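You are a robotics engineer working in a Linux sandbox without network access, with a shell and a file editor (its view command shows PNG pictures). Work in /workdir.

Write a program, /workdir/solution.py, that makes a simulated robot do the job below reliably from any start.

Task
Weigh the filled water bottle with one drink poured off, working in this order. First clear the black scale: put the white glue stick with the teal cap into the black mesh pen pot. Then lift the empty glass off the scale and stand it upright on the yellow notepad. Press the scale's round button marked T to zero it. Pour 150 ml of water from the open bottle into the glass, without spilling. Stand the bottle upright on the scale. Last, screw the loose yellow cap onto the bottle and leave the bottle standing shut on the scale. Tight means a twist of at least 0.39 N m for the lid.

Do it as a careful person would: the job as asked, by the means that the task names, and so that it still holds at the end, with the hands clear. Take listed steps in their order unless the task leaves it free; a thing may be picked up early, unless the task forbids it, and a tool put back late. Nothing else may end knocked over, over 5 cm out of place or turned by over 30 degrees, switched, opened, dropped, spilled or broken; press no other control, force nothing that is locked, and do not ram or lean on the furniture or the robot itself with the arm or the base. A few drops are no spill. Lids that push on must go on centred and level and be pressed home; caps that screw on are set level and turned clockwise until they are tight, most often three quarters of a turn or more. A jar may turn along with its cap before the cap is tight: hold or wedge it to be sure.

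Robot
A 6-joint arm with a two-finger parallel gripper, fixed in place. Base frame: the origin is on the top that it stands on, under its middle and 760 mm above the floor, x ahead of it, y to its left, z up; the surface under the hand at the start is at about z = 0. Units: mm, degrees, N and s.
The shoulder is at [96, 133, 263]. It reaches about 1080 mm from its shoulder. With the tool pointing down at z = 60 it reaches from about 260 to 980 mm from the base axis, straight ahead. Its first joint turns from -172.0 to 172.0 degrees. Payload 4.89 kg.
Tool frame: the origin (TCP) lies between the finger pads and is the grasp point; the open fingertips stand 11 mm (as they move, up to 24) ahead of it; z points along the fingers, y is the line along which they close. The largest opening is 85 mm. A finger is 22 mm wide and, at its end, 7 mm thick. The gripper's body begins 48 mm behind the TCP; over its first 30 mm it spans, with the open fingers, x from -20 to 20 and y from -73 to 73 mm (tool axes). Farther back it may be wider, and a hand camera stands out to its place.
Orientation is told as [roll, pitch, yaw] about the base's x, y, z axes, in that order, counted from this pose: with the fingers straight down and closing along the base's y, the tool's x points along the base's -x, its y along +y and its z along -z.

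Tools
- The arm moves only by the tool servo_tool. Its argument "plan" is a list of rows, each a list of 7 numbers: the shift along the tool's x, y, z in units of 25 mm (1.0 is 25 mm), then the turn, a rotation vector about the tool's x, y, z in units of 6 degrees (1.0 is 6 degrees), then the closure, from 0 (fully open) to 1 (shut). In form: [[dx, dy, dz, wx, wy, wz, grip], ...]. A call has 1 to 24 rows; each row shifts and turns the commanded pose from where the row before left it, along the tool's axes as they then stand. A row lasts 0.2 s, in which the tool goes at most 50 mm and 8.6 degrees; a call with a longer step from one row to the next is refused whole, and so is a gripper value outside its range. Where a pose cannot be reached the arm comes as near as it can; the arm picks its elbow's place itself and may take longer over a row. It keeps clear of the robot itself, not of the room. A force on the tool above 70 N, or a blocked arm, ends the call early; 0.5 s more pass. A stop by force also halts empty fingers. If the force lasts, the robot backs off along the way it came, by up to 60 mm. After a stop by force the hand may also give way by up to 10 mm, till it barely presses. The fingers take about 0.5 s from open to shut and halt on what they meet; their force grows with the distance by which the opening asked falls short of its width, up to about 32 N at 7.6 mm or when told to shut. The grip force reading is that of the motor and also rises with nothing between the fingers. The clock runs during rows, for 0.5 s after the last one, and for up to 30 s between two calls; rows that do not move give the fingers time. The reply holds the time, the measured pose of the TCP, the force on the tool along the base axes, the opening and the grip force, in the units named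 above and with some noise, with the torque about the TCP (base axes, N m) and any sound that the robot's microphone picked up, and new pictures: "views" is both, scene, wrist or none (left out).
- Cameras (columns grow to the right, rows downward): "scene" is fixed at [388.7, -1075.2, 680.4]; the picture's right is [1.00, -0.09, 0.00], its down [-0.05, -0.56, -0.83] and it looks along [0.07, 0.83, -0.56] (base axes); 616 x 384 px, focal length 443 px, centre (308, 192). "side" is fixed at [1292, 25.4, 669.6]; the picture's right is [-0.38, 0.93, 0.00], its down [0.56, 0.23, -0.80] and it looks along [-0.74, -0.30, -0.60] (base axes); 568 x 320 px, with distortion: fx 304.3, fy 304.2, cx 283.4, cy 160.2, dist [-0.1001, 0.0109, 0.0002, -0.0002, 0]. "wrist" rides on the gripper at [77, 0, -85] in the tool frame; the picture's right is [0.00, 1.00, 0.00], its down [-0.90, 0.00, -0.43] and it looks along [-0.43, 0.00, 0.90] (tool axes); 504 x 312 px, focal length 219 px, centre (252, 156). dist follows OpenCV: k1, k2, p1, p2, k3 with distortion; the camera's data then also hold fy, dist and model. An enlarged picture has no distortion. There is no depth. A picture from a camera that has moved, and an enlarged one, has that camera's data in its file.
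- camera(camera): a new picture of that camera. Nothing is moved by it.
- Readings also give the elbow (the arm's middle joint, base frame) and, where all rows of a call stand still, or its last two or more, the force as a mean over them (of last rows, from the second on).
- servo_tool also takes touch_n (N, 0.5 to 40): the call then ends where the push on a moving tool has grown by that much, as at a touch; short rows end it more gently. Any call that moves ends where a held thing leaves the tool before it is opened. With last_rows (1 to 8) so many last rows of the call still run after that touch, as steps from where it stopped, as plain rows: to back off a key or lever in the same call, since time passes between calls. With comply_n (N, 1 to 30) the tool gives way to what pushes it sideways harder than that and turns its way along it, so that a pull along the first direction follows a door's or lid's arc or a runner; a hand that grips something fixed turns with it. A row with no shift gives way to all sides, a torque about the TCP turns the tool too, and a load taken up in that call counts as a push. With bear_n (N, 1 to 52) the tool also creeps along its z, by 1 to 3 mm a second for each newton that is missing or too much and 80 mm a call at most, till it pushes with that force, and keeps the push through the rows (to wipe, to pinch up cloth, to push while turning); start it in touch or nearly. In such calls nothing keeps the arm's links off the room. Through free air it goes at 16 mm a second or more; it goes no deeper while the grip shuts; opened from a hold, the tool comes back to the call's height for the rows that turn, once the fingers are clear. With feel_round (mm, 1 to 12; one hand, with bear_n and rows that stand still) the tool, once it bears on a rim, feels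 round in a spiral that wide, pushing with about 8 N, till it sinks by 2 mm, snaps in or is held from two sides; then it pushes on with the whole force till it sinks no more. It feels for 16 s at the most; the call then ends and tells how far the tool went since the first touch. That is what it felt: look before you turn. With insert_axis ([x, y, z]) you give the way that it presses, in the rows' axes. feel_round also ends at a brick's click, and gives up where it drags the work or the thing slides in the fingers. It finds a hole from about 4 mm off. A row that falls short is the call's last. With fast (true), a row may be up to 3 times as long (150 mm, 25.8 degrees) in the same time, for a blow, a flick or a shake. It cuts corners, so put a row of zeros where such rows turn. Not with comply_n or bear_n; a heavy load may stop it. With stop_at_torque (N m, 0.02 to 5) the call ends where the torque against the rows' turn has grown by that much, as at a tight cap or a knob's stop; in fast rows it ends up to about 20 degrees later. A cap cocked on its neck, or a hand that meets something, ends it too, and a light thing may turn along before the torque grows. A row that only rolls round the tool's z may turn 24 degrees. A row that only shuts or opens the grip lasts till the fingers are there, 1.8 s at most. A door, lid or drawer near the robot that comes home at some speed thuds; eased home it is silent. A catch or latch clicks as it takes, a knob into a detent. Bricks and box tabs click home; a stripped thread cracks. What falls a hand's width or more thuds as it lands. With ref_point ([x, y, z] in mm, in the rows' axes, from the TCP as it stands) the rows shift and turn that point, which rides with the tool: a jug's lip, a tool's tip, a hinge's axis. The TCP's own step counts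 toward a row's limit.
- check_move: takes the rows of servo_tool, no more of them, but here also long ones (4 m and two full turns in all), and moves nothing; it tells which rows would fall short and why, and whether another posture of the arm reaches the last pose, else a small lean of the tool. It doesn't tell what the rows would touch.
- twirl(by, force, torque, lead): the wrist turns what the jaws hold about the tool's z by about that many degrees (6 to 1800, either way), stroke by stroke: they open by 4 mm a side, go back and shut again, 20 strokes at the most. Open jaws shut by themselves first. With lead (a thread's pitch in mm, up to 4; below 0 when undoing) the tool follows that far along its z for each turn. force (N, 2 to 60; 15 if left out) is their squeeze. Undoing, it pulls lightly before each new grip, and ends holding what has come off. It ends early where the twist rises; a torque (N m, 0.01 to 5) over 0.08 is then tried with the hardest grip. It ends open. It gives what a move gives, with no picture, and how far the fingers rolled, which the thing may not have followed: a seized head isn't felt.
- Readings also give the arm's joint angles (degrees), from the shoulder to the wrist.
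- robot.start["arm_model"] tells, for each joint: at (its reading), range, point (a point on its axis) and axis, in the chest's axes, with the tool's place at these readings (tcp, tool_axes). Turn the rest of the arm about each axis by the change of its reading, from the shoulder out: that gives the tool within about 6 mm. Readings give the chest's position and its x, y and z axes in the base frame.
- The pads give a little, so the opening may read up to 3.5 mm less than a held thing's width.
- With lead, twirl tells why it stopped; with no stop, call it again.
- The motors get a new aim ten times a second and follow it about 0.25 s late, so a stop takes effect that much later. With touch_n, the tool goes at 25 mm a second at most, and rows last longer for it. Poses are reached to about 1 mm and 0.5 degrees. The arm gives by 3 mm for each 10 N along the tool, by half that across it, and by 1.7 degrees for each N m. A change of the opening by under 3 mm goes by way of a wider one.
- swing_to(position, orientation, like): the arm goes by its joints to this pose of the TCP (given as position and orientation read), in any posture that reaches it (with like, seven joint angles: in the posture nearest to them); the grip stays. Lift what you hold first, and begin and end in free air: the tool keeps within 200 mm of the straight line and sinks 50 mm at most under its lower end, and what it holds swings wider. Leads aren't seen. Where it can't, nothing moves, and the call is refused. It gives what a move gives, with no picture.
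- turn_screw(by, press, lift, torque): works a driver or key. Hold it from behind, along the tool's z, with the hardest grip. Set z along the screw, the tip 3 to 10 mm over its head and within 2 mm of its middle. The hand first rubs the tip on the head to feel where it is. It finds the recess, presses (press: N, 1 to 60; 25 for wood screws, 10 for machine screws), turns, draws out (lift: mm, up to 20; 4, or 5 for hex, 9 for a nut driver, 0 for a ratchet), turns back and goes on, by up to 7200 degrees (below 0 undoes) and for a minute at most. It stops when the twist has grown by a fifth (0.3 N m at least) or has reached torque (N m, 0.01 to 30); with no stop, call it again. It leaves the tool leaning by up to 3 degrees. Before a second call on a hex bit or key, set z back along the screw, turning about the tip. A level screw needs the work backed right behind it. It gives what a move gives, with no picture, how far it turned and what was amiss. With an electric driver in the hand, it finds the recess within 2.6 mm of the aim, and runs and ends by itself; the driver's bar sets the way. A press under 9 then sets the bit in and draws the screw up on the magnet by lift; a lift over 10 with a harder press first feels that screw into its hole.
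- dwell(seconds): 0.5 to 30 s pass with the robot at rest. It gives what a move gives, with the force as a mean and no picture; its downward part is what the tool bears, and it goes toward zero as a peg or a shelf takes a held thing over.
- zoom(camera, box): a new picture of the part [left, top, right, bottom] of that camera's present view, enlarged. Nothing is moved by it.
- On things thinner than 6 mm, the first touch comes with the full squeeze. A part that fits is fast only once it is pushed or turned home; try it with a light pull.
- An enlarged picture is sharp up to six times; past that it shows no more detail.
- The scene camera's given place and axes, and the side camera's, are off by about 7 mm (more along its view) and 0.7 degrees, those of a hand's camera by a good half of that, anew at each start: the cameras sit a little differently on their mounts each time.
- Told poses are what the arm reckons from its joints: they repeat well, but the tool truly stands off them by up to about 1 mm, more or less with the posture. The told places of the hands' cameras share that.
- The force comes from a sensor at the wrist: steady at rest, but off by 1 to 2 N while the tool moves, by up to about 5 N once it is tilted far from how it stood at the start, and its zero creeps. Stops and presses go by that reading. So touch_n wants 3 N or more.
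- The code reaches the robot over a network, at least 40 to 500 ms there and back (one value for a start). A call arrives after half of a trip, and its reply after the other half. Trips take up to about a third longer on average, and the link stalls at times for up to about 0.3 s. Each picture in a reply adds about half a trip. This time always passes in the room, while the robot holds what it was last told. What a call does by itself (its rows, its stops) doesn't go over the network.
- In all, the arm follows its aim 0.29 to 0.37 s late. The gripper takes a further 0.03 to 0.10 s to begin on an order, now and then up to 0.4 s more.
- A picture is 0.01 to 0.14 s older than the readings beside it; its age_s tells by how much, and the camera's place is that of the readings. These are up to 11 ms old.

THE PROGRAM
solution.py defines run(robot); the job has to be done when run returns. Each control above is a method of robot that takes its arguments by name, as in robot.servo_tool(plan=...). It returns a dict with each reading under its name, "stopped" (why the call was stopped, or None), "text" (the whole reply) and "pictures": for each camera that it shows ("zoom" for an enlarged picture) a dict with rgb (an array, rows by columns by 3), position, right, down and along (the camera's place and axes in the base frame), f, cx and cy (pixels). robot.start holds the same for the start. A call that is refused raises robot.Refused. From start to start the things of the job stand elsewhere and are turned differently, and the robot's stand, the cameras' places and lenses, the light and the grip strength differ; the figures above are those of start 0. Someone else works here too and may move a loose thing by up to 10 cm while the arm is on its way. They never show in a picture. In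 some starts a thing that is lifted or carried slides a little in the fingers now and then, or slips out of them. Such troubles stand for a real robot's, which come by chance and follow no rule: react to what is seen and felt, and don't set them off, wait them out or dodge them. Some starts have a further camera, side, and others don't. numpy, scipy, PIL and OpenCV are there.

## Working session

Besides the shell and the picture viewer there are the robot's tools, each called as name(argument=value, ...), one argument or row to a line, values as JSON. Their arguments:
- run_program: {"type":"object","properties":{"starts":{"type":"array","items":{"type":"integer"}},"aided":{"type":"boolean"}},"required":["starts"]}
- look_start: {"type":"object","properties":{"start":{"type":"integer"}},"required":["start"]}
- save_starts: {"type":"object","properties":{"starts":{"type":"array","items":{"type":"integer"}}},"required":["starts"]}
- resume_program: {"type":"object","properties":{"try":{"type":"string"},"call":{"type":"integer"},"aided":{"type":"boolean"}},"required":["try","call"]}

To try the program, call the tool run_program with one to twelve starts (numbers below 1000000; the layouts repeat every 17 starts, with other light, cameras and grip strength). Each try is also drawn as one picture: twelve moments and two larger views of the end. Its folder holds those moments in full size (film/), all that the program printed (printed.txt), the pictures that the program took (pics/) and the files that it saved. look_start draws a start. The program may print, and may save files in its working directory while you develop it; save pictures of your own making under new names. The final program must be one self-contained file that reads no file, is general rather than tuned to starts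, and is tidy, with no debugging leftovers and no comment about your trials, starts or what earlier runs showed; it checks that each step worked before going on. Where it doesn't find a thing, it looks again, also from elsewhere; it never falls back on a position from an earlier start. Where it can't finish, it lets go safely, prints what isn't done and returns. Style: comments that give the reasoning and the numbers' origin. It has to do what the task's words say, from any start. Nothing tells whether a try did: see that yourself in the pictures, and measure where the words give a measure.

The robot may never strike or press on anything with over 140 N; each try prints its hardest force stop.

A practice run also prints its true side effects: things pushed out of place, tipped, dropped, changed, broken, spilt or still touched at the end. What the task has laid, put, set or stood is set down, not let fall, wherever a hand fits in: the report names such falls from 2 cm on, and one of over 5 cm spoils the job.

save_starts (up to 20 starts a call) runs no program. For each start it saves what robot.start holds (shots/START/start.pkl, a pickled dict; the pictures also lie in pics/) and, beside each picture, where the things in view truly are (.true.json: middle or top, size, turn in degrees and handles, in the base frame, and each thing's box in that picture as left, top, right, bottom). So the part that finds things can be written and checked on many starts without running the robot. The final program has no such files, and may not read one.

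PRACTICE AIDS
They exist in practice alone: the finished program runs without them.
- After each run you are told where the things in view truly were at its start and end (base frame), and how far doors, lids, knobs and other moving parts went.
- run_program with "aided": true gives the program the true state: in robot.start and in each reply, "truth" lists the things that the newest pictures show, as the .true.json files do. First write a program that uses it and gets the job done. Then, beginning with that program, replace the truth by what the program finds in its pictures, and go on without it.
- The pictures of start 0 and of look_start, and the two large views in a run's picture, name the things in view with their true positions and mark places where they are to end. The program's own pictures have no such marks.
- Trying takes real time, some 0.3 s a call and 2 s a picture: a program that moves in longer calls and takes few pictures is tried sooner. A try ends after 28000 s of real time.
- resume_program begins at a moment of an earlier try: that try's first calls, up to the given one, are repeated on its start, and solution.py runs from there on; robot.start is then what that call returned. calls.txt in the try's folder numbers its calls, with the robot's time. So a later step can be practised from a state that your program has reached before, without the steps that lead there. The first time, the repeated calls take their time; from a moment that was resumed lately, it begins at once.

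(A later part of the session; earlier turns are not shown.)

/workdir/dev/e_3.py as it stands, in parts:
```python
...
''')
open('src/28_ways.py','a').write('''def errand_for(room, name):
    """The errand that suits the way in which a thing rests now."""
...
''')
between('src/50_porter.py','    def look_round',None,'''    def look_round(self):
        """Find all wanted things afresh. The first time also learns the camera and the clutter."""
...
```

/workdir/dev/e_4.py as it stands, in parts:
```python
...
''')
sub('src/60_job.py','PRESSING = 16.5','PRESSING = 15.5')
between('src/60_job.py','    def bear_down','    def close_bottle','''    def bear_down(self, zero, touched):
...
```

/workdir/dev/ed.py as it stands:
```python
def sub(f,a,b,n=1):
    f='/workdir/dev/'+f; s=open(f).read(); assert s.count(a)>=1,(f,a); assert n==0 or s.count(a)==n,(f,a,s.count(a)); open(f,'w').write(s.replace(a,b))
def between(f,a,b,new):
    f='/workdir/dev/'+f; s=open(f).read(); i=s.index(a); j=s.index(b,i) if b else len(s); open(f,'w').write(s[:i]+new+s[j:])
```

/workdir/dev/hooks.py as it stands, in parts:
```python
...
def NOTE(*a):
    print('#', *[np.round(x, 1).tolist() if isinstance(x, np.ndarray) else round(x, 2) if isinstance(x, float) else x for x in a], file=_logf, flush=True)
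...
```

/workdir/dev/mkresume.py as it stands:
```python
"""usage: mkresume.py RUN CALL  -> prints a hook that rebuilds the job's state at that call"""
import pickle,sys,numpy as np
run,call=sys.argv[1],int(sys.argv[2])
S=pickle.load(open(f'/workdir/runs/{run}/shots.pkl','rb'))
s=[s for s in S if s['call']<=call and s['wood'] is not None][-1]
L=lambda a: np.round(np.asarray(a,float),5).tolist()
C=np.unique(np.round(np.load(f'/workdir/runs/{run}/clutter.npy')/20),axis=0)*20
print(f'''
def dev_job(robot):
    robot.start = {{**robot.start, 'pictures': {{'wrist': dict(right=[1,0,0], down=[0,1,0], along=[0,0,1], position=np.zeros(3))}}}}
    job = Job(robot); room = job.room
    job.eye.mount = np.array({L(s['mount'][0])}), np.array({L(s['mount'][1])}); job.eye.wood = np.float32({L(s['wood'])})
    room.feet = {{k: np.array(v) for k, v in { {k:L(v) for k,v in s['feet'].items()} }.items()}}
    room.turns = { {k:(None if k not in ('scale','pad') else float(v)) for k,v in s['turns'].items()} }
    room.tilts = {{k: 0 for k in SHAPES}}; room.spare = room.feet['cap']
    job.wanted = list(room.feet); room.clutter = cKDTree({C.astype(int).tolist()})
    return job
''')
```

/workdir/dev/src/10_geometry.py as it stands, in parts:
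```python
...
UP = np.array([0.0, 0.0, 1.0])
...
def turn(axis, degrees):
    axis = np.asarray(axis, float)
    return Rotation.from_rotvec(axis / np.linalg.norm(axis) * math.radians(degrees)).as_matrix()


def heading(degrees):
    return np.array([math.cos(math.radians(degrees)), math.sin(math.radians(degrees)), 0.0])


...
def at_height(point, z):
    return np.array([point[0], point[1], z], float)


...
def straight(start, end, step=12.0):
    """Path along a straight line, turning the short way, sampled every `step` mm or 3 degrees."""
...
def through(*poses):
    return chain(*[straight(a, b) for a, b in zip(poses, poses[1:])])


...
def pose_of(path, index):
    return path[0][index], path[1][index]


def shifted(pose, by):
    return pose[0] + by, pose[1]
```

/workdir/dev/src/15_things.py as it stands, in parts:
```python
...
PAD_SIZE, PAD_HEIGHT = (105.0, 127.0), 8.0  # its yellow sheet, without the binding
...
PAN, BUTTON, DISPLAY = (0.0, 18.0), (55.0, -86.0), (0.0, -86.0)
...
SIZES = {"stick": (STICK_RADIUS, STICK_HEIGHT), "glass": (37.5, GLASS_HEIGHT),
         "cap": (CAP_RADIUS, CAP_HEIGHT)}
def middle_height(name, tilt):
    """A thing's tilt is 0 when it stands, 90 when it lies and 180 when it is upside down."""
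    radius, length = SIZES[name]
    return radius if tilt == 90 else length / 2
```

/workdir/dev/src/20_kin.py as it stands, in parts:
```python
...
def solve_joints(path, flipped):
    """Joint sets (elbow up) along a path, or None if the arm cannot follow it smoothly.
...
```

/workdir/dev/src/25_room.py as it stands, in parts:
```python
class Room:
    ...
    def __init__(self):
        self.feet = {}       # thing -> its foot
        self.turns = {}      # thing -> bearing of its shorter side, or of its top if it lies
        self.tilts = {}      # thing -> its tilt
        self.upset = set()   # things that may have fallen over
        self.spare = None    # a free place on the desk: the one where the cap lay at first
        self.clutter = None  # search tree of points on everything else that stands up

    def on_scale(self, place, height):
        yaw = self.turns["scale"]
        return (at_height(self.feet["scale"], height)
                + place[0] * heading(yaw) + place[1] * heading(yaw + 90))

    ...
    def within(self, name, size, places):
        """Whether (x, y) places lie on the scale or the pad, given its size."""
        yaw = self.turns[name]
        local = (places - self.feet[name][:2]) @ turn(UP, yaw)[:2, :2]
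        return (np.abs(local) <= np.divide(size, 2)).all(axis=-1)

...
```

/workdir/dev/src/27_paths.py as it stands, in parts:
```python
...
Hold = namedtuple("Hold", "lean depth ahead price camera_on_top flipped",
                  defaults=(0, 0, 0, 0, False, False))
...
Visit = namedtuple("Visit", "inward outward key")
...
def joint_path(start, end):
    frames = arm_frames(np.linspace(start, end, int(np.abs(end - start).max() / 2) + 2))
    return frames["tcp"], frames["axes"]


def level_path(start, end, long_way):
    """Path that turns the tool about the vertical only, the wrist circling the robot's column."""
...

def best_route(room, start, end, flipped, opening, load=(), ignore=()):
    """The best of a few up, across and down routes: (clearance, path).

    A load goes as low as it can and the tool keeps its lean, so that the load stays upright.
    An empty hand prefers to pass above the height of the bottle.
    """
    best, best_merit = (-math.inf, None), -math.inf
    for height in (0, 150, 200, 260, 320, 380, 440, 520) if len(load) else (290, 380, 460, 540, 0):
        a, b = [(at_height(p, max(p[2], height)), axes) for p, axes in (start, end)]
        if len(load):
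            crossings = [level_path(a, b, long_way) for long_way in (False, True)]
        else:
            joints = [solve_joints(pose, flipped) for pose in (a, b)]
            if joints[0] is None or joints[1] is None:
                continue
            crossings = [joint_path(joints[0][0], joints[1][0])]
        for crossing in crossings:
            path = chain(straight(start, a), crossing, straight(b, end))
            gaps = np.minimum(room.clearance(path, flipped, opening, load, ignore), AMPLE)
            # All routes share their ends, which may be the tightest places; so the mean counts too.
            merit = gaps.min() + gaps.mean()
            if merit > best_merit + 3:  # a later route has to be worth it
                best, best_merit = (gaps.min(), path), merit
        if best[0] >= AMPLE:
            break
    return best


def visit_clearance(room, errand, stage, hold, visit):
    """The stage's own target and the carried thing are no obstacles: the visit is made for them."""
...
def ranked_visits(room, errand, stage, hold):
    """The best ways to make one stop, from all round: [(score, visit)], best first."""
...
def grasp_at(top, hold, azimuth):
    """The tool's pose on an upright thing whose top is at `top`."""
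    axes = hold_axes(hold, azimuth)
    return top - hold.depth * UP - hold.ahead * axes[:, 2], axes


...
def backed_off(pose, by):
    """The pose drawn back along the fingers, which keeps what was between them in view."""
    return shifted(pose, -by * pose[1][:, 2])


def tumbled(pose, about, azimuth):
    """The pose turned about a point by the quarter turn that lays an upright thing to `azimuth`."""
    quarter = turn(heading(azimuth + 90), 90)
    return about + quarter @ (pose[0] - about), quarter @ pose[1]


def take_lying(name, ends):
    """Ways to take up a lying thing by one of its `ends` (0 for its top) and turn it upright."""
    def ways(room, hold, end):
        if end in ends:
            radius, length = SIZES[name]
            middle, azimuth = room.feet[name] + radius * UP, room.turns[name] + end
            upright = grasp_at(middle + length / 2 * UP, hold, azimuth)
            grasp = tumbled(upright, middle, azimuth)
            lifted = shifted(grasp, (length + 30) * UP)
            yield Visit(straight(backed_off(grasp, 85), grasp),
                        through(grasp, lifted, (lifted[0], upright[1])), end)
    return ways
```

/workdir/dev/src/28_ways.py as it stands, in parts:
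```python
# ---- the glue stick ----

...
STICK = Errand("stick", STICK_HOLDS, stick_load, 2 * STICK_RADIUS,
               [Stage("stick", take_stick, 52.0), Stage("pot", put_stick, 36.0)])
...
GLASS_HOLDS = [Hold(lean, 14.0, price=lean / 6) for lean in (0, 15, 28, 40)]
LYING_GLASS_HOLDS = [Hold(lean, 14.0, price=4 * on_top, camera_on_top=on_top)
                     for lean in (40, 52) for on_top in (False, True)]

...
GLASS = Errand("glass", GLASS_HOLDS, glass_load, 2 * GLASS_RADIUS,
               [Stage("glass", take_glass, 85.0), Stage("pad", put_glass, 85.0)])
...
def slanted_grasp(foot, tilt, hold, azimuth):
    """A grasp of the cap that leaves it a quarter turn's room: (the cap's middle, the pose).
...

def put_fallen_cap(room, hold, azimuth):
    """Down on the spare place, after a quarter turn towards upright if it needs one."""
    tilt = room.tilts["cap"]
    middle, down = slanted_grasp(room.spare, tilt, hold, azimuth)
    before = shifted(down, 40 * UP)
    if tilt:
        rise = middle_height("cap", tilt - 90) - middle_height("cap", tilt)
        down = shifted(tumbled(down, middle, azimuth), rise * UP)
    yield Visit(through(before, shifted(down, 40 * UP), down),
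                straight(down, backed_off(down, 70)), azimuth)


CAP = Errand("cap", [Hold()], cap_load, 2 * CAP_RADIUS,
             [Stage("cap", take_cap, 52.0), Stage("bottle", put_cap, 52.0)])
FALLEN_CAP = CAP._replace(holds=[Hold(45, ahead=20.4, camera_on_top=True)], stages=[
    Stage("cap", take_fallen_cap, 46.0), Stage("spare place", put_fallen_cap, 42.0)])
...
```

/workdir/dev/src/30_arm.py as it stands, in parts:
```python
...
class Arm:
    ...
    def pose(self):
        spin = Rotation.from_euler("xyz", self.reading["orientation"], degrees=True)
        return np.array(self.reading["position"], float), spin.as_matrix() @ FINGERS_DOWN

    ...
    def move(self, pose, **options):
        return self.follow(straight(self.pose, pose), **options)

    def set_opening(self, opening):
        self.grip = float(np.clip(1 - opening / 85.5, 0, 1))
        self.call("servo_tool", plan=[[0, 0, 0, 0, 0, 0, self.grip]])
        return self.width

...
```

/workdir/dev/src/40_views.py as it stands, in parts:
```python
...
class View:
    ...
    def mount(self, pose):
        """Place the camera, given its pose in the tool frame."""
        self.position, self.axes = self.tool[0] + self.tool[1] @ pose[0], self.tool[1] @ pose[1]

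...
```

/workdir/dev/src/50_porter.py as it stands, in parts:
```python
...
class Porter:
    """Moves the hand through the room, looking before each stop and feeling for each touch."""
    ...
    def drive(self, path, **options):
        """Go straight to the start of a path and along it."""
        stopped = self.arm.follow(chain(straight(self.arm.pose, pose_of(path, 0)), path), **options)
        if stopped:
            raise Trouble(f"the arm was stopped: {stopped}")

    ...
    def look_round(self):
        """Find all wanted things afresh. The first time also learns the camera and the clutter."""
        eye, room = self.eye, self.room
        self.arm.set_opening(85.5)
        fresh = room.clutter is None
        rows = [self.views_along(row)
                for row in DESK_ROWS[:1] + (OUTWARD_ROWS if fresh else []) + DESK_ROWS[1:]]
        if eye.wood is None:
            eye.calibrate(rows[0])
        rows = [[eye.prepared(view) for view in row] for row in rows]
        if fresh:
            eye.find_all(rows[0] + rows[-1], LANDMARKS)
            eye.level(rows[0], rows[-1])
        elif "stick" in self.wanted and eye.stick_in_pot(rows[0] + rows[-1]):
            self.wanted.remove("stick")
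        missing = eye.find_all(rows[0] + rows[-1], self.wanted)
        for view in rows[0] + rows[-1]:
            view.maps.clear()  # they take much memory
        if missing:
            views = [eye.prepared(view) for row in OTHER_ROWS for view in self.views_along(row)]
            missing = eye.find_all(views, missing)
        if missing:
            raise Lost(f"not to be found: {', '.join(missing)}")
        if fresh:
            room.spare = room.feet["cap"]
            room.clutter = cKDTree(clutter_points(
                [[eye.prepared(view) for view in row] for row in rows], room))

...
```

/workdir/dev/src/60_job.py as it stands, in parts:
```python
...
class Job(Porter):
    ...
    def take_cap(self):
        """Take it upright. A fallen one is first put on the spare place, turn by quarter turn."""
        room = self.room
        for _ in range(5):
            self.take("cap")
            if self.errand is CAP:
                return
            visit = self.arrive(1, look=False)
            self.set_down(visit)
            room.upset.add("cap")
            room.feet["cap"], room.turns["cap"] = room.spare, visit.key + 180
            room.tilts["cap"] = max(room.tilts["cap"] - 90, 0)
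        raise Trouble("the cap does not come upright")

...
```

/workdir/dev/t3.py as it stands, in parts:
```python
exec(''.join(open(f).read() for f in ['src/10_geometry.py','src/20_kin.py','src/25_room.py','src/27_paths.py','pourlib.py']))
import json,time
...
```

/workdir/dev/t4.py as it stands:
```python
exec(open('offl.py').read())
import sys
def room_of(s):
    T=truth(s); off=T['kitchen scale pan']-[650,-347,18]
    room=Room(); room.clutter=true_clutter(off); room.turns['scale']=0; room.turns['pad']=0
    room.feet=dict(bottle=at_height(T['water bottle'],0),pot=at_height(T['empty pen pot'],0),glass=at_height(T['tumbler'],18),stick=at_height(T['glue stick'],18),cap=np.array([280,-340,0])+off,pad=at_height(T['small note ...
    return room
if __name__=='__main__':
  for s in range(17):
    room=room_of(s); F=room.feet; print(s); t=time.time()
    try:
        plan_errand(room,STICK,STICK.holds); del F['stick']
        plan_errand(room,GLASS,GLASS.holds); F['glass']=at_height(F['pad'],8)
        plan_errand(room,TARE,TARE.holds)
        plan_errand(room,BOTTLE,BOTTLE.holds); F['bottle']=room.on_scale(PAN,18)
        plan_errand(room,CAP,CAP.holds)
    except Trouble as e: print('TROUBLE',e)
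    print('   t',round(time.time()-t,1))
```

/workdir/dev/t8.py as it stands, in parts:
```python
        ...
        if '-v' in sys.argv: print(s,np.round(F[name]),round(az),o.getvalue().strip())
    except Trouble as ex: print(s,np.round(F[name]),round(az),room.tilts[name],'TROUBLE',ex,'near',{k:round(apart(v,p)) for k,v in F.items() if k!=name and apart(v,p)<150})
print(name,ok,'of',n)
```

```bash
cd /workdir/dev; cat > e_5.py <<'E'
from ed import *
between('src/27_paths.py','def best_route','        for crossing in crossings','''def best_route(room, start, end, flipped, opening, load=(), ignore=()):
    """The best of a few up, across and down routes: (clearance, path).

    A load goes as low as it can and the tool keeps its lean, so that the load stays upright.
    An empty hand, or one that has to turn its load over, prefers to pass above the bottle's height.
    """
    best, best_merit = (-math.inf, None), -math.inf
    level = len(load) > 0 and start[1][2] @ end[1][2] > 0.95
    for height in (0, 150, 200, 260, 320, 380, 440, 520) if level else (290, 380, 460, 540, 0):
        a, b = [(at_height(p, max(p[2], height)), axes) for p, axes in (start, end)]
        if level:
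            crossings = [level_path(a, b, long_way) for long_way in (False, True)]
        else:
            joints = [solve_joints(pose, flipped) for pose in (a, b)]
            if joints[0] is None or joints[1] is None:
                continue
            crossings = [joint_path(joints[0][0], joints[1][0])]
''')
between('src/28_ways.py','def take_lying','# ---- the glue','''def take_lying(name, ends):
    """Ways to take up a lying thing by one of its `ends` (0 for its top), as if it stood."""
    def ways(room, hold, end):
        if end in ends:
            radius, length = SIZES[name]
            middle, azimuth = room.feet[name] + radius * UP, room.turns[name] + end
            grasp = tumbled(grasp_at(middle + length / 2 * UP, hold, azimuth), middle, azimuth)
            yield Visit(straight(backed_off(grasp, 85), grasp),
                        straight(grasp, shifted(grasp, (length + 50) * UP)), end)
    return ways


''')
sub('src/28_ways.py','''LYING_GLASS_HOLDS = [Hold(lean, 14.0, price=4 * on_top, camera_on_top=on_top)
                     for lean in (40, 52) for on_top in (False, True)]''','''LYING_GLASS_HOLDS = [Hold(lean, 14.0, price=4 * on_top, camera_on_top=on_top)
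                     for lean in (30, 45, 60) for on_top in (False, True)]''')
E
python3 e_5.py; python3 - <<'E'
s=open('/workdir/dev/t8.py').read()
s=s.replace("'TROUBLE',ex,","[[len(ranked_visits(room,e,st,h)) for st in e.stages] for h in e.holds],")
open('/workdir/dev/t8.py','w').write(s)
E
python3 t8.py stick > a.out & python3 t8.py cap > b.out; wait; cat a.out b.out; python3 t8.py glass
```

```text
0 [ 798. -348.    0.] 113 90 [[0, 6], [0, 6], [0, 6], [0, 6], [0, 6], [0, 6], [0, 3], [0, 3]] near {'pot': 149, 'glass': 136, 'pad': 146, 'scale': 149}
0 [ 954. -378.    0.] 157 90 [[0, 6], [0, 6], [0, 6], [0, 6], [0, 6], [0, 6], [0, 3], [0, 3]] near {'pot': 72}
1 [ 824. -431.    0.] 9 90 [[0, 6], [0, 6], [0, 6], [0, 6], [0, 6], [0, 6], [0, 6], [0, 6]] near {'pot': 125}
1 [ 663. -424.   18.] -51 90 [[0, 6], [0, 6], [0, 6], [0, 6], [0, 6], [0, 6], [0, 6], [0, 6]] near {'glass': 107, 'scale': 60}
1 [ 867. -354.    0.] -39 90 [[0, 6], [0, 6], [0, 6], [0, 6], [0, 6], [0, 6], [0, 6], [0, 6]] near {'pot': 110}
2 [ 974. -213.    0.] 120 90 [[0, 6], [0, 6], [0, 6], [0, 6], [0, 6], [0, 6], [0, 5], [0, 4]] near {'pot': 109}
2 [ 807. -307.    8.] -59 90 [[0, 6], [0, 6], [0, 6], [0, 6], [0, 6], [0, 6], [0, 5], [0, 4]] near {'pot': 129, 'pad': 28}
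3 [ 950. -283.    0.] -142 90 [[0, 6], [0, 5], [0, 6], [0, 6], [0, 6], [0, 6], [0, 4], [0, 4]] near {'pot': 114}
3 [ 888. -294.    0.] 0 90 [[0, 6], [0, 5], [0, 6], [0, 6], [0, 6], [0, 6], [0, 4], [0, 4]] near {'pot': 143}
3 [ 866. -387.    0.] -14 90 [[0, 6], [0, 5], [0, 6], [0, 6], [0, 6], [0, 6], [0, 4], [0, 4]] near {'pot': 131}
4 [ 904. -338.    0.] 82 90 [[0, 0], [0, 0], [0, 3], [0, 1], [0, 5], [0, 3], [0, 5], [0, 2]] near {}
4 [ 801. -336.    0.] -84 90 [[0, 0], [0, 0], [0, 3], [0, 1], [0, 5], [0, 3], [0, 5], [0, 2]] near {}
4 [ 937. -427.    0.] 84 90 [[0, 0], [0, 0], [0, 3], [0, 1], [0, 5], [0, 3], [0, 5], [0, 2]] near {'pot': 141}
5 [ 909. -349.    0.] 93 90 [[0, 0], [0, 0], [0, 6], [0, 5], [0, 6], [0, 6], [0, 6], [0, 3]] near {}
5 [ 879. -367.    0.] -156 90 [[0, 0], [0, 0], [0, 6], [0, 5], [0, 6], [0, 6], [0, 6], [0, 3]] near {}
5 [ 829. -305.    0.] -87 90 [[0, 0], [0, 0], [0, 6], [0, 5], [0, 6], [0, 6], [0, 6], [0, 3]] near {}
6 [ 801. -363.    0.] 19 90 [[0, 6], [0, 6], [0, 6], [0, 6], [0, 6], [0, 6], [0, 5], [0, 5]] near {'pot': 63}
6 [ 872. -367.    0.] 112 90 [[0, 6], [0, 6], [0, 6], [0, 6], [0, 6], [0, 6], [0, 5], [0, 5]] near {'pot': 70}
7 [ 786. -479.    0.] 26 90 [[0, 6], [0, 6], [0, 6], [0, 6], [0, 6], [0, 6], [0, 4], [0, 4]] near {}
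8 [ 735. -257.    0.] -27 90 [[0, 6], [0, 6], [0, 6], [0, 6], [0, 4], [0, 3], [0, 2], [0, 1]] near {'glass': 127, 'scale': 137}
9 [ 792. -330.    0.] -79 90 [[0, 0], [0, 0], [0, 6], [0, 5], [0, 6], [0, 5], [0, 6], [0, 5]] near {}
9 [ 785. -398.    0.] 144 90 [[0, 0], [0, 0], [0, 6], [0, 5], [0, 6], [0, 5], [0, 6], [0, 5]] near {}
9 [ 738. -320.    0.] 4 90 [[0, 0], [0, 0], [0, 6], [0, 5], [0, 6], [0, 5], [0, 6], [0, 5]] near {'scale': 138}
10 [ 581. -239.   18.] 20 90 [[0, 6], [0, 6], [0, 6], [0, 6], [0, 6], [0, 6], [0, 6], [0, 6]] near {'glass': 123, 'scale': 79}
11 [ 756. -360.    0.] 90 90 [[0, 6], [0, 6], [0, 6], [0, 6], [0, 6], [0, 6], [0, 6], [0, 4]] near {'pot': 92, 'glass': 142, 'pad': 141, 'scale': 106}
11 [ 783. -305.    0.] -121 90 [[0, 6], [0, 6], [0, 6], [0, 6], [0, 6], [0, 6], [0, 6], [0, 4]] near {'pot': 131, 'pad': 103, 'scale': 146}
12 [ 793. -416.    0.] 149 90 [[0, 6], [0, 6], [0, 6], [0, 6], [0, 6], [0, 6], [0, 3], [0, 3]] near {'pot': 110}
12 [ 834. -479.    0.] -27 90 [[0, 6], [0, 6], [0, 6], [0, 6], [0, 6], [0, 6], [0, 3], [0, 3]] near {'pot': 78}
13 [1007. -346.    0.] 47 90 [[0, 6], [0, 6], [0, 6], [0, 6], [0, 6], [0, 6], [0, 4], [0, 4]] near {'pot': 57}
13 [ 873. -302.    0.] -140 90 [[0, 6], [0, 6], [0, 6], [0, 6], [0, 6], [0, 6], [0, 4], [0, 4]] near {'pot': 84}
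13 [ 827. -280.    0.] 31 90 [[0, 6], [0, 6], [0, 6], [0, 6], [0, 6], [0, 6], [0, 4], [0, 4]] near {'pot': 135}
14 [ 901. -370.    0.] -98 90 [[0, 3], [0, 1], [0, 6], [0, 6], [0, 6], [0, 6], [0, 6], [0, 6]] near {'pot': 126}
14 [ 892. -362.    0.] -87 90 [[0, 3], [0, 1], [0, 6], [0, 6], [0, 6], [0, 6], [0, 6], [0, 6]] near {'pot': 134}
15 [ 534. -446.    0.] -52 90 [[0, 6], [0, 6], [0, 6], [0, 6], [0, 6], [0, 6], [0, 6], [0, 6]] near {'scale': 142}
16 [ 787. -288.    0.] -19 90 [[0, 6], [0, 6], [0, 6], [0, 6], [0, 6], [0, 6], [0, 6], [0, 6]] near {'pot': 66}
16 [ 744. -400.    0.] -45 90 [[0, 6], [0, 6], [0, 6], [0, 6], [0, 6], [0, 6], [0, 6], [0, 6]] near {'pot': 55, 'scale': 148}
stick 15 of 51
0 [ 683. -299.   18.] 157 90 [[0, 5]] near {'bottle': 58, 'scale': 74}
3 [ 357. -306.    0.] -161 90 [[0, 5]] near {}
4 [ 547. -244.    0.] 0 90 [[0, 5]] near {'bottle': 116, 'scale': 125}
5 [ 658. -311.   18.] 173 90 [[0, 0]] near {'bottle': 59, 'scale': 58}
5 [ 338. -268.    0.] -84 180 [[6, 0]] near {}
8 [ 561. -327.    0.] 148 90 [[0, 5]] near {'bottle': 91, 'scale': 97}
9 [ 579. -371.   18.] -43 90 [[0, 0]] near {'bottle': 77, 'scale': 60}
9 [ 269. -267.    0.] -69 180 [[6, 0]] near {}
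10 [ 644. -244.   18.] 112 90 [[1, 0]] near {'bottle': 69, 'pot': 113, 'scale': 84}
10 [ 508. -302.    0.] 130 180 [[1, 0]] near {'bottle': 92, 'scale': 93}
12 [ 608. -318.   18.] -154 180 [[2, 6]] near {'bottle': 51, 'scale': 63}
13 [ 504. -277.    0.] 3 90 [[0, 5]] near {}
14 [ 351. -229.    0.] 149 90 [[0, 0]] near {}
14 [ 342. -280.    0.] 178 180 [[6, 0]] near {}
cap 37 of 51
0 [ 845. -379.    0.] 83 90 [[0, 6], [0, 6], [0, 6], [0, 6]] near {'pot': 93}
0 [ 687. -398.   18.] -28 90 [[0, 6], [0, 6], [0, 6], [0, 6]] near {'scale': 50}
1 [ 783. -203.    0.] 9 90 [[0, 6], [0, 6], [0, 6], [0, 6]] near {'pad': 115}
2 [ 600. -352.   18.] -51 90 [[0, 6], [0, 6], [0, 6], [0, 6]] near {'scale': 13}
2 [ 770. -254.    8.] -39 90 [[0, 6], [0, 6], [0, 6], [0, 6]] near {'pad': 38}
2 [ 842. -194.    0.] 120 90 [[0, 6], [0, 6], [0, 6], [0, 6]] near {'pad': 100}
3 [ 761. -182.    0.] -59 90 [[0, 6], [0, 6], [0, 6], [0, 6]] near {'pad': 123}
4 [877. -73.   8.] -142 90 [[0, 6], [0, 6], [0, 6], [0, 6]] near {'pad': 12}
4 [ 831. -245.    0.] -14 90 [[0, 6], [0, 6], [0, 6], [0, 6]] near {}
5 [ 776. -227.    0.] 84 90 [[0, 6], [0, 6], [0, 6], [0, 6]] near {}
7 [ 705. -296.   18.] -31 90 [[0, 6], [0, 6], [0, 6], [0, 6]] near {'scale': 88}
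7 [ 829. -217.    0.] 148 90 [[0, 6], [0, 6], [0, 6], [0, 6]] near {'pad': 94}
7 [ 637. -386.   18.] -176 90 [[0, 6], [0, 6], [0, 6], [0, 6]] near {'scale': 25}
8 [ 891. -342.    0.] 130 90 [[0, 6], [0, 5], [0, 5], [0, 3]] near {'pot': 82, 'pad': 85}
10 [ 711. -106.    0.] 3 90 [[0, 6], [0, 6], [0, 6], [0, 6]] near {'pad': 116}
11 [ 767. -315.    0.] -149 90 [[0, 6], [0, 6], [0, 6], [0, 6]] near {'pot': 126, 'pad': 120, 'scale': 127}
11 [ 848. -289.    8.] 107 90 [[0, 6], [0, 6], [0, 6], [0, 6]] near {'pot': 147, 'pad': 41}
12 [755. -70.   0.] -27 90 [[0, 6], [0, 6], [0, 6], [0, 6]] near {'pad': 137}
13 [ 762. -290.    0.] 156 90 [[0, 6], [0, 6], [0, 6], [0, 6]] near {'scale': 135}
13 [ 745. -160.    0.] -166 90 [[0, 6], [0, 6], [0, 6], [0, 6]] near {'pad': 133}
15 [ 696. -281.   18.] 4 90 [[0, 6], [0, 6], [0, 6], [0, 6]] near {'pot': 144, 'scale': 96}
15 [ 667. -379.   18.] 20 90 [[0, 6], [0, 6], [0, 6], [0, 6]] near {'pot': 143, 'scale': 22}
15 [ 753. -165.    0.] 27 90 [[0, 6], [0, 6], [0, 6], [0, 6]] near {'pad': 126}
glass 28 of 51Traceback (most recent call last):
  File "/workdir/dev/e_5.py", line 20, in <module>
    between('src/28_ways.py','def take_lying','# ---- the glue','''def take_lying(name, ends):
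    ~~~~~~~^^^^^^^^^^^^^^^^^^^^^^^^^^^^^^^^^^^^^^^^^^^^^^^^^^^^^^^^^^^^^^^^^^^^^^^^^^^^^^^^^^^
        """Ways to take up a lying thing by one of its `ends` (0 for its top), as if it stood."""
        ^^^^^^^^^^^^^^^^^^^^^^^^^^^^^^^^^^^^^^^^^^^^^^^^^^^^^^^^^^^^^^^^^^^^^^^^^^^^^^^^^^^^^^^^^
    ...<9 lines>...
    
    
    ''')
    ^^^^
  File "/workdir/dev/ed.py", line 4, in between
    f='/workdir/dev/'+f; s=open(f).read(); i=s.index(a); j=s.index(b,i) if b else len(s); open(f,'w').write(s[:i]+new+s[j:])
                                             ~~~~~~~^^^
ValueError: substring not found
```

```bash
cd /workdir/dev; python3 - <<'E'
s=open('e_5.py').read()
a=s.index("between('src/27_paths.py','def best_route'"); b=s.index("between('src/28_ways.py','def take_lying'")
s=s[:a]+s[b:].replace("between('src/28_ways.py','def take_lying','# ---- the glue'","between('src/27_paths.py','def take_lying',None")
open('e_5.py','w').write(s)
s=open('t8.py').read()
s=s.replace("[[len(ranked_visits(room,e,st,h)) for st in e.stages] for h in e.holds],","[max(len(ranked_visits(room,e,st,h)) for h in e.holds) for st in e.stages],")
open('t8.py','w').write(s)
E
tail -5 src/27_paths.py | cut -c1-60; head -3 src/28_ways.py; python3 e_5.py; python3 t8.py stick | tail -22
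cat > t9.py <<'E'
exec(open('t4.py').read().split("if __name__")[0])
room=room_of(5); F=room.feet; room.tilts={k:0 for k in F}; room.spare=F['cap'].copy(); del F['stick']; F['glass']=at_height(F['pad'],8); F['bottle']=room.on_scale(PAN,18); room.tilts['cap']=180
print(room.spare)
e=FALLEN_CAP;h=e.holds[0]
for az in range(-180,180,20):
    v=next(put_fallen_cap(room,h,az)); j=[solve_joints(pose_of(v.inward,i),False) for i in (0,-1)]
    print(az,round(visit_clearance(room,e,e.stages[1],h,v),1) ,[None if x is None else np.round(x[0]).tolist() for x in j])
E
python3 t9.py
```

```text
            yield Visit(straight(backed_off(grasp, 85), gras
                        through(grasp, lifted, (lifted[0], u
    return ways


# ---- the glue stick ----

# A far pot is reached only with a leaning hand. The more it leans, the nearer to its top the
1 [ 663. -424.   18.] -51 90 [0, 6] near {'glass': 107, 'scale': 60}
2 [ 974. -213.    0.] 120 90 [0, 6] near {'pot': 109}
4 [ 937. -427.    0.] 84 90 [0, 5] near {'pot': 141}
7 [ 786. -479.    0.] 26 90 [0, 6] near {}
8 [ 735. -257.    0.] -27 90 [0, 6] near {'glass': 127, 'scale': 137}
9 [ 738. -320.    0.] 4 90 [0, 6] near {'scale': 138}
11 [ 756. -360.    0.] 90 90 [0, 6] near {'pot': 92, 'glass': 142, 'pad': 141, 'scale': 106}
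11 [ 783. -305.    0.] -121 90 [0, 6] near {'pot': 131, 'pad': 103, 'scale': 146}
12 [ 793. -416.    0.] 149 90 [0, 6] near {'pot': 110}
13 [1007. -346.    0.] 47 90 [0, 6] near {'pot': 57}
15 [ 534. -446.    0.] -52 90 [0, 6] near {'scale': 142}
16 [ 744. -400.    0.] -45 90 [0, 6] near {'pot': 55, 'scale': 148}
stick 39 of 51
[ 230. -290.    0.]
-180 -80.0 [[-57.0, 26.0, 130.0, 127.0, 126.0, -47.0], [-121.0, 29.0, 156.0, 158.0, 53.0, -131.0]]
-160 -50.8 [[-53.0, 26.0, 139.0, 149.0, 133.0, -67.0], [-114.0, 27.0, 145.0, 137.0, 59.0, -143.0]]
-140 -24.0 [[-52.0, 31.0, 148.0, 181.0, 135.0, -92.0], [-106.0, 28.0, 135.0, 124.0, 66.0, -154.0]]
-120 1.8 [[-54.0, 44.0, 155.0, 221.0, 130.0, -123.0], [-98.0, 31.0, 127.0, 115.0, 74.0, -164.0]]
-100 -inf [None, None]
-80 -inf [None, None]
-60 -inf [None, [-75.0, 35.0, 115.0, 107.0, 100.0, 170.0]]
-40 -inf [None, [-68.0, 35.0, 117.0, 111.0, 109.0, 160.0]]
-20 -inf [None, [-61.0, 34.0, 122.0, 119.0, 118.0, 148.0]]
0 -49.8 [[-120.0, 17.0, 157.0, 147.0, 52.0, 51.0], [-56.0, 33.0, 129.0, 132.0, 126.0, 134.0]]
20 -32.9 [[-112.0, 18.0, 146.0, 129.0, 59.0, 38.0], [-52.0, 34.0, 137.0, 154.0, 132.0, 115.0]]
40 -14.1 [[-105.0, 21.0, 136.0, 117.0, 66.0, 27.0], [-50.0, 40.0, 146.0, 187.0, 135.0, 90.0]]
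60 -10.7 [[-97.0, 24.0, 128.0, 109.0, 74.0, 17.0], [-53.0, 54.0, 153.0, 228.0, 131.0, 60.0]]
80 -inf [[-89.0, 27.0, 121.0, 104.0, 83.0, 8.0], None]
100 -inf [[-82.0, 29.0, 118.0, 102.0, 91.0, -1.0], None]
120 -inf [[-75.0, 30.0, 117.0, 102.0, 100.0, -11.0], None]
140 -inf [[-68.0, 29.0, 118.0, 106.0, 109.0, -21.0], None]
160 -inf [[-62.0, 28.0, 123.0, 114.0, 118.0, -32.0], None]
```

```bash
cd /workdir/dev; cat > e_6.py <<'E'
from ed import *
sub('src/25_room.py','''        self.spare = None    # a free place on the desk: the one where the cap lay at first
''','''        self.spares = []     # places on the desk to which a fallen cap may be brought
''')
sub('src/50_porter.py','''            room.spare = room.feet["cap"]
''','''            places = np.linspace(at_height(room.feet["cap"], 0), room.feet["scale"], 8)[:4]
            room.spares = places[~room.within("pad", np.add(PAD_SIZE, 70), places[:, :2])]
''')
between('src/28_ways.py','def put_fallen_cap','CAP = Errand','''def put_fallen_cap(room, hold, azimuth):
    """Down on a spare place, after a quarter turn towards upright if it needs one."""
    tilt = room.tilts["cap"]
    for index, place in enumerate(room.spares):
        middle, down = slanted_grasp(place, tilt, hold, azimuth)
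        before = shifted(down, 40 * UP)
        if tilt:
            rise = middle_height("cap", tilt - 90) - middle_height("cap", tilt)
            down = shifted(tumbled(down, middle, azimuth), rise * UP)
        yield Visit(through(before, shifted(down, 40 * UP), down),
                    straight(down, backed_off(down, 70)), (azimuth, index))


''')
sub('src/60_job.py','''            room.upset.add("cap")
            room.feet["cap"], room.turns["cap"] = room.spare, visit.key + 180
''','''            azimuth, index = visit.key
            room.upset.add("cap")
            room.feet["cap"], room.turns["cap"] = room.spares[index], azimuth + 180
''')
sub('src/60_job.py','first put on the spare place','first put on a spare place')
sub('t8.py',"room.spare=F['cap'].copy()","room.spares=np.linspace(F['cap'],F['scale'],8)[:4]")
sub('mkresume.py',"room.spare = room.feet['cap']","room.spares = np.linspace(at_height(room.feet['cap'],0), room.feet['scale'], 8)[:4]")
E
python3 e_6.py; python3 t8.py cap 1
cat > inj.py <<'E'
# injected drops, for practising the recoveries
import random as _random
_PLAN, _rng = {}, _random.Random()
def _travel(self, pose, flipped=False, inner=Porter.travel):
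    arm = self.arm
    if not _PLAN:
        _rng.seed(round(self.eye.mount[0][0] * 1e6) + round(float(arm.robot.start['pictures']['scene']['position'][0]) * 100) + _SEED)
        _PLAN.update(_DROPS)
    if arm.holding and _PLAN.get(self.errand.name, 0) > 0 and self.errand in (STICK, GLASS, CAP):
        name = self.errand.name; _PLAN[name] -= 1
        gap, path = best_route(self.room, arm.pose, pose, flipped, arm.width, self.load, (name,))
        k = int(len(path[0]) * _rng.uniform(0.3, 0.95))
        self.drive((path[0][:k], path[1][:k]), speed=150, spin=25)
        if name != 'glass':
            arm.move((arm.pose[0], turn(heading(_rng.uniform(0, 360)), _rng.uniform(5, 20)) @ arm.pose[1]))
        NOTE('INJECT', name, arm.pose[0])
        arm.robot.servo_tool(plan=[[0, 0, 0, 0, 0, 0, max(0, 1 - (arm.width + 14) / 85.5)]])
        arm.robot.dwell(seconds=1)
        arm.set_opening(0)
    inner(self, pose, flipped)
Porter.travel = _travel
E
echo "_SEED, _DROPS = 1, dict(stick=1, cap=1)" > cfg_.py; ./build.sh dev cfg_.py inj.py
```

```text
1 [ 544. -281.    0.] 166 90 [0, 6] near {'bottle': 125, 'scale': 136}
2 [ 406. -379.    0.] 122 90 [0, 6] near {}
5 [ 513. -285.    0.] 119 0 [0, 6] near {'bottle': 88, 'scale': 92}
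6 [ 489. -301.    0.] 112 90 [0, 6] near {}
8 [ 378. -316.    0.] 105 90 [0, 6] near {}
9 [ 204. -218.    0.] 2 0 [0, 2] near {}
9 [ 499. -307.    0.] -126 90 [0, 6] near {'bottle': 101, 'scale': 101}
10 [ 356. -257.    0.] 176 90 [0, 6] near {}
13 [ 588. -362.   18.] 40 90 [0, 6] near {'bottle': 64, 'scale': 62}
14 [ 372. -331.    0.] 107 90 [0, 6] near {}
16 [ 213. -339.    0.] -132 90 [0, 6] near {}
cap 40 of 51
1969 ../solution.py
```

run_program(
  starts=[0,1,2,3,5,7],
  aided=true,
)

```text
start 0: the program ran to its end; ended at 626 s after 342 calls; force stops 0; side effects: none; picture: runs/022_start0/film.png
truly, at the start (base frame, mm): glue stick middle [608.0, -277.0, 67.0], turned 17.0 degrees; empty pen pot middle [916.0, -439.0, 49.0], turned -174.0 degrees; tumbler middle [679.0, -415.0, 64.0], turned -112.0 degrees; small notepad middle [880.0, -228.0, 4.0], turned 179.0 degrees; kitchen scale tare button middle [705.0, -451.0, 19.0], slid to -0.0 (shut 0.0, open 2.0); water bottle middle [192.0, -394.0, 107.0], turned 92.0 degrees; kitchen scale pan top [650.0, -347.0, 18.0], turned 0.0 degrees; purple flower stamp middle [421.0, -8.0, 26.0], turned 75.0 degrees; blue moon stamp middle [369.0, 8.0, 26.0], turned 50.0 degrees; orange sun stamp middle [317.0, -8.0, 26.0], turned 25.0 degrees; thank you stamp middle [465.0, -120.0, 35.0], turned -27.0 degrees; stamp tray middle [370.0, 0.0, 9.0], turned 0.0 degrees; yellow star stamp middle [265.0, 8.0, 26.0], turned 0.0 degrees
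truly, at the end (base frame, mm): glue stick middle [899.0, -447.0, 53.0], turned 170.0 degrees; empty pen pot middle [913.0, -441.0, 49.0], turned -174.0 degrees; tumbler middle [881.0, -218.0, 54.0], turned -92.0 degrees; small notepad middle [880.0, -228.0, 4.0], turned 179.0 degrees; kitchen scale tare button middle [705.0, -451.0, 19.0], slid to -0.0 (shut 0.0, open 2.0); water bottle middle [649.0, -349.0, 125.0], turned 114.0 degrees; kitchen scale pan top [650.0, -347.0, 18.0], turned 0.0 degrees; lid middle [649.0, -349.0, 228.0], turned -30.0 degrees; kitchen scale middle [650.0, -365.0, 9.0], turned 0.0 degrees; well done stamp middle [460.0, -190.0, 35.0], turned 14.0 degrees
truly, parts that move: kitchen scale tare button slides from 0 (shut) to 2 (open) mm: -0 at the start, -0 to 1.5 on the way, -0 at the end; spray bottle trigger turns from 0 (shut) to 20 (open) degrees: -0 at the start, -0 to -0 on the way, -0 at the end; desk lamp switch slides from 0 (shut) to 2 (open) mm: -0 at the start, -0 to -0 on the way, -0 at the end
Trouble: what was held has left the fingers
Trouble: the stick is not to be seen in the pot
Trouble: what was held has left the fingers
All done.

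start 1: the program ran to its end; ended at 600 s after 298 calls; force stops 0; side effects: none; picture: runs/022_start1/film.png
truly, at the start (base frame, mm): glue stick middle [582.0, -413.0, 67.0], turned -108.0 degrees; empty pen pot middle [949.0, -427.0, 49.0], turned 53.0 degrees; tumbler middle [613.0, -329.0, 64.0], turned -73.0 degrees; small notepad middle [875.0, -135.0, 4.0], turned 3.0 degrees; kitchen scale tare button middle [705.0, -451.0, 19.0], slid to -0.0 (shut 0.0, open 2.0); water bottle middle [314.0, -426.0, 107.0], turned 149.0 degrees; kitchen scale pan top [650.0, -347.0, 18.0], turned 0.0 degrees; lid middle [280.0, -340.0, 7.0], turned 0.0 degrees
truly, at the end (base frame, mm): glue stick middle [945.0, -432.0, 53.0], turned 162.0 degrees; empty pen pot middle [948.0, -428.0, 49.0], turned 53.0 degrees; tumbler middle [877.0, -148.0, 54.0], turned -54.0 degrees; small notepad middle [875.0, -135.0, 4.0], turned 3.0 degrees; kitchen scale tare button middle [705.0, -451.0, 19.0], slid to -0.0 (shut 0.0, open 2.0); water bottle middle [650.0, -348.0, 125.0], turned 135.0 degrees; kitchen scale pan top [650.0, -347.0, 18.0], turned 0.0 degrees; lid middle [650.0, -348.0, 228.0], turned 129.0 degrees; kitchen scale middle [650.0, -365.0, 9.0], turned 0.0 degrees; well done stamp middle [460.0, -190.0, 35.0], turned 14.0 degrees
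truly, parts that move: kitchen scale tare button slides from 0 (shut) to 2 (open) mm: -0 at the start, -0 to 1.5 on the way, -0 at the end; spray bottle trigger turns from 0 (shut) to 20 (open) degrees: -0 at the start, -0 to -0 on the way, -0 at the end; desk lamp switch slides from 0 (shut) to 2 (open) mm: -0 at the start, -0 to -0 on the way, -0 at the end
Trouble: what was held has left the fingers
Trouble: what was held has left the fingers
All done.

start 2: the program ran to its end; ended at 771 s after 338 calls; force stops 0; side effects: none; picture: runs/022_start2/film.png
truly, at the start (base frame, mm): glue stick middle [614.0, -277.0, 67.0], turned 170.0 degrees; empty pen pot middle [936.0, -315.0, 49.0], turned 48.0 degrees; tumbler middle [559.0, -374.0, 64.0], turned -172.0 degrees; small notepad middle [795.0, -282.0, 4.0], turned -4.0 degrees; kitchen scale tare button middle [655.0, -451.0, 19.0], slid to -0.0 (shut 0.0, open 2.0); water bottle middle [331.0, -295.0, 107.0], turned -157.0 degrees; kitchen scale pan top [600.0, -347.0, 18.0], turned 0.0 degrees; well done stamp middle [410.0, -190.0, 35.0], turned 14.0 degrees; thank you stamp middle [415.0, -120.0, 35.0], turned -27.0 degrees; kitchen scale middle [600.0, -365.0, 9.0], turned 0.0 degrees; lid of the green ink pad middle [300.0, -165.0, 10.0], turned -3.0 degrees; green ink pad middle [298.0, -165.0, 6.0], turned -3.0 degrees; blank sheet middle [625.0, -85.0, 0.0], its own corners [[520.0, -233.0, 0.0], [730.0, -234.0, 0.0], [730.0, 63.0, 0.0], [520.0, 63.0, 0.0]], 100% lying open; purple flower stamp middle [371.0, -8.0, 26.0], turned 75.0 degrees
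truly, at the end (base frame, mm): glue stick middle [926.0, -311.0, 53.0], turned 46.0 degrees; empty pen pot middle [934.0, -314.0, 49.0], turned 50.0 degrees; tumbler middle [795.0, -292.0, 54.0], turned -152.0 degrees; small notepad middle [795.0, -282.0, 4.0], turned -4.0 degrees; kitchen scale tare button middle [655.0, -451.0, 19.0], slid to -0.0 (shut 0.0, open 2.0); water bottle middle [599.0, -345.0, 125.0], turned -110.0 degrees; kitchen scale pan top [600.0, -347.0, 18.0], turned 0.0 degrees
truly, parts that move: kitchen scale tare button slides from 0 (shut) to 2 (open) mm: -0 at the start, -0 to 1.4 on the way, -0 at the end; spray bottle trigger turns from 0 (shut) to 20 (open) degrees: -0 at the start, -0 to -0 on the way, -0 at the end
Trouble: what was held has left the fingers
Trouble: what was held has left the fingers
Trouble: there is no clear way to the spare place
Trouble: there is no clear way to the spare place
Trouble: there is no clear way to the spare place
Trouble: there is no clear way to the spare place
Trouble: there is no clear way to the spare place
Not done: screwing the cap tight

start 3: the program ran to its end; ended at 644 s after 325 calls; force stops 0; side effects: none; picture: runs/022_start3/film.png
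truly, at the start (base frame, mm): glue stick middle [611.0, -272.0, 67.0], turned 7.0 degrees; empty pen pot middle [997.0, -387.0, 49.0], turned 0.0 degrees; tumbler middle [622.0, -353.0, 64.0], turned 97.0 degrees; small notepad middle [875.0, -135.0, 4.0], turned 3.0 degrees; kitchen scale tare button middle [705.0, -451.0, 19.0], slid to -0.0 (shut 0.0, open 2.0); water bottle middle [174.0, -397.0, 107.0], turned 89.0 degrees; kitchen scale pan top [650.0, -347.0, 18.0], turned 0.0 degrees
truly, at the end (base frame, mm): glue stick middle [993.0, -391.0, 53.0], turned -26.0 degrees; empty pen pot middle [998.0, -388.0, 49.0], turned 0.0 degrees; tumbler middle [877.0, -145.0, 54.0], turned 116.0 degrees; small notepad middle [875.0, -135.0, 4.0], turned 3.0 degrees; kitchen scale tare button middle [705.0, -451.0, 19.0], slid to -0.0 (shut 0.0, open 2.0); water bottle middle [650.0, -349.0, 125.0], turned 106.0 degrees; kitchen scale pan top [650.0, -347.0, 18.0], turned 0.0 degrees; lid middle [650.0, -349.0, 228.0], turned -37.0 degrees; kitchen scale middle [650.0, -365.0, 9.0], turned 0.0 degrees; well done stamp middle [460.0, -190.0, 35.0], turned 14.0 degrees
truly, parts that move: kitchen scale tare button slides from 0 (shut) to 2 (open) mm: -0 at the start, -0 to 1.5 on the way, -0 at the end; spray bottle trigger turns from 0 (shut) to 20 (open) degrees: -0 at the start, -0 to -0 on the way, -0 at the end; desk lamp switch slides from 0 (shut) to 2 (open) mm: -0 at the start, -0 to -0 on the way, -0 at the end
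Trouble: what was held has left the fingers
Trouble: the stick is not to be seen in the pot
Trouble: what was held has left the fingers
All done.

start 5: the program ran to its end; ended at 581 s after 278 calls; force stops 0; side effects: none; picture: runs/022_start5/film.png
truly, at the start (base frame, mm): glue stick middle [619.0, -375.0, 67.0], turned -166.0 degrees; empty pen pot middle [1059.0, -286.0, 49.0], turned -58.0 degrees; tumbler middle [624.0, -254.0, 64.0], turned -36.0 degrees; small notepad middle [825.0, -85.0, 4.0], turned 3.0 degrees; kitchen scale tare button middle [655.0, -401.0, 19.0], slid to -0.0 (shut 0.0, open 2.0); water bottle middle [445.0, -310.0, 107.0], turned -26.0 degrees; kitchen scale pan top [600.0, -297.0, 18.0], turned 0.0 degrees; thank you stamp middle [415.0, -70.0, 35.0], turned -27.0 degrees; purple flower stamp middle [371.0, 42.0, 26.0], turned 75.0 degrees
truly, at the end (base frame, mm): glue stick middle [1047.0, -282.0, 53.0], turned -84.0 degrees; empty pen pot middle [1056.0, -285.0, 49.0], turned -56.0 degrees; tumbler middle [825.0, -96.0, 54.0], turned -17.0 degrees; small notepad middle [825.0, -85.0, 4.0], turned 3.0 degrees; kitchen scale tare button middle [655.0, -401.0, 19.0], slid to -0.0 (shut 0.0, open 2.0); water bottle middle [598.0, -299.0, 125.0], turned -50.0 degrees; lid middle [598.0, -299.0, 228.0], turned -33.0 degrees; kitchen scale middle [600.0, -315.0, 9.0], turned 0.0 degrees; well done stamp middle [410.0, -140.0, 35.0], turned 14.0 degrees
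truly, parts that move: kitchen scale tare button slides from 0 (shut) to 2 (open) mm: -0 at the start, -0 to 1.6 on the way, -0 at the end; spray bottle trigger turns from 0 (shut) to 20 (open) degrees: -0 at the start, -0 to -0 on the way, -0 at the end; desk lamp switch slides from 0 (shut) to 2 (open) mm: -0 at the start, -0 to -0 on the way, -0 at the end
Trouble: what was held has left the fingers
Trouble: what was held has left the fingers
All done.

start 7: the program ran to its end; ended at 736 s after 318 calls; force stops 0; side effects: none; picture: runs/022_start7/film.png
truly, at the start (base frame, mm): glue stick middle [683.0, -389.0, 67.0], turned -39.0 degrees; empty pen pot middle [924.0, -375.0, 49.0], turned -179.0 degrees; tumbler middle [610.0, -379.0, 64.0], turned 84.0 degrees; small notepad middle [875.0, -135.0, 4.0], turned 3.0 degrees; kitchen scale tare button middle [705.0, -451.0, 19.0], slid to -0.0 (shut 0.0, open 2.0); water bottle middle [360.0, -368.0, 107.0], turned 141.0 degrees; kitchen scale pan top [650.0, -347.0, 18.0], turned 0.0 degrees
truly, at the end (base frame, mm): glue stick middle [922.0, -372.0, 53.0], turned -52.0 degrees; empty pen pot middle [924.0, -375.0, 49.0], turned -179.0 degrees; tumbler middle [876.0, -146.0, 54.0], turned 134.0 degrees; small notepad middle [875.0, -135.0, 4.0], turned 3.0 degrees; kitchen scale tare button middle [705.0, -451.0, 19.0], slid to -0.0 (shut 0.0, open 2.0); water bottle middle [651.0, -347.0, 125.0], turned 123.0 degrees; kitchen scale pan top [650.0, -347.0, 18.0], turned 0.0 degrees; lid middle [651.0, -347.0, 228.0], turned 150.0 degrees; kitchen scale middle [650.0, -365.0, 9.0], turned 0.0 degrees; well done stamp middle [460.0, -190.0, 35.0], turned 14.0 degrees
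truly, parts that move: kitchen scale tare button slides from 0 (shut) to 2 (open) mm: -0 at the start, -0 to 1.5 on the way, -0 at the end; spray bottle trigger turns from 0 (shut) to 20 (open) degrees: -0 at the start, -0 to -0 on the way, -0 at the end; desk lamp switch slides from 0 (shut) to 2 (open) mm: -0 at the start, -0 to -0 on the way, -0 at the end
Trouble: what was held has left the fingers
Trouble: what was held has left the fingers
All done.
```

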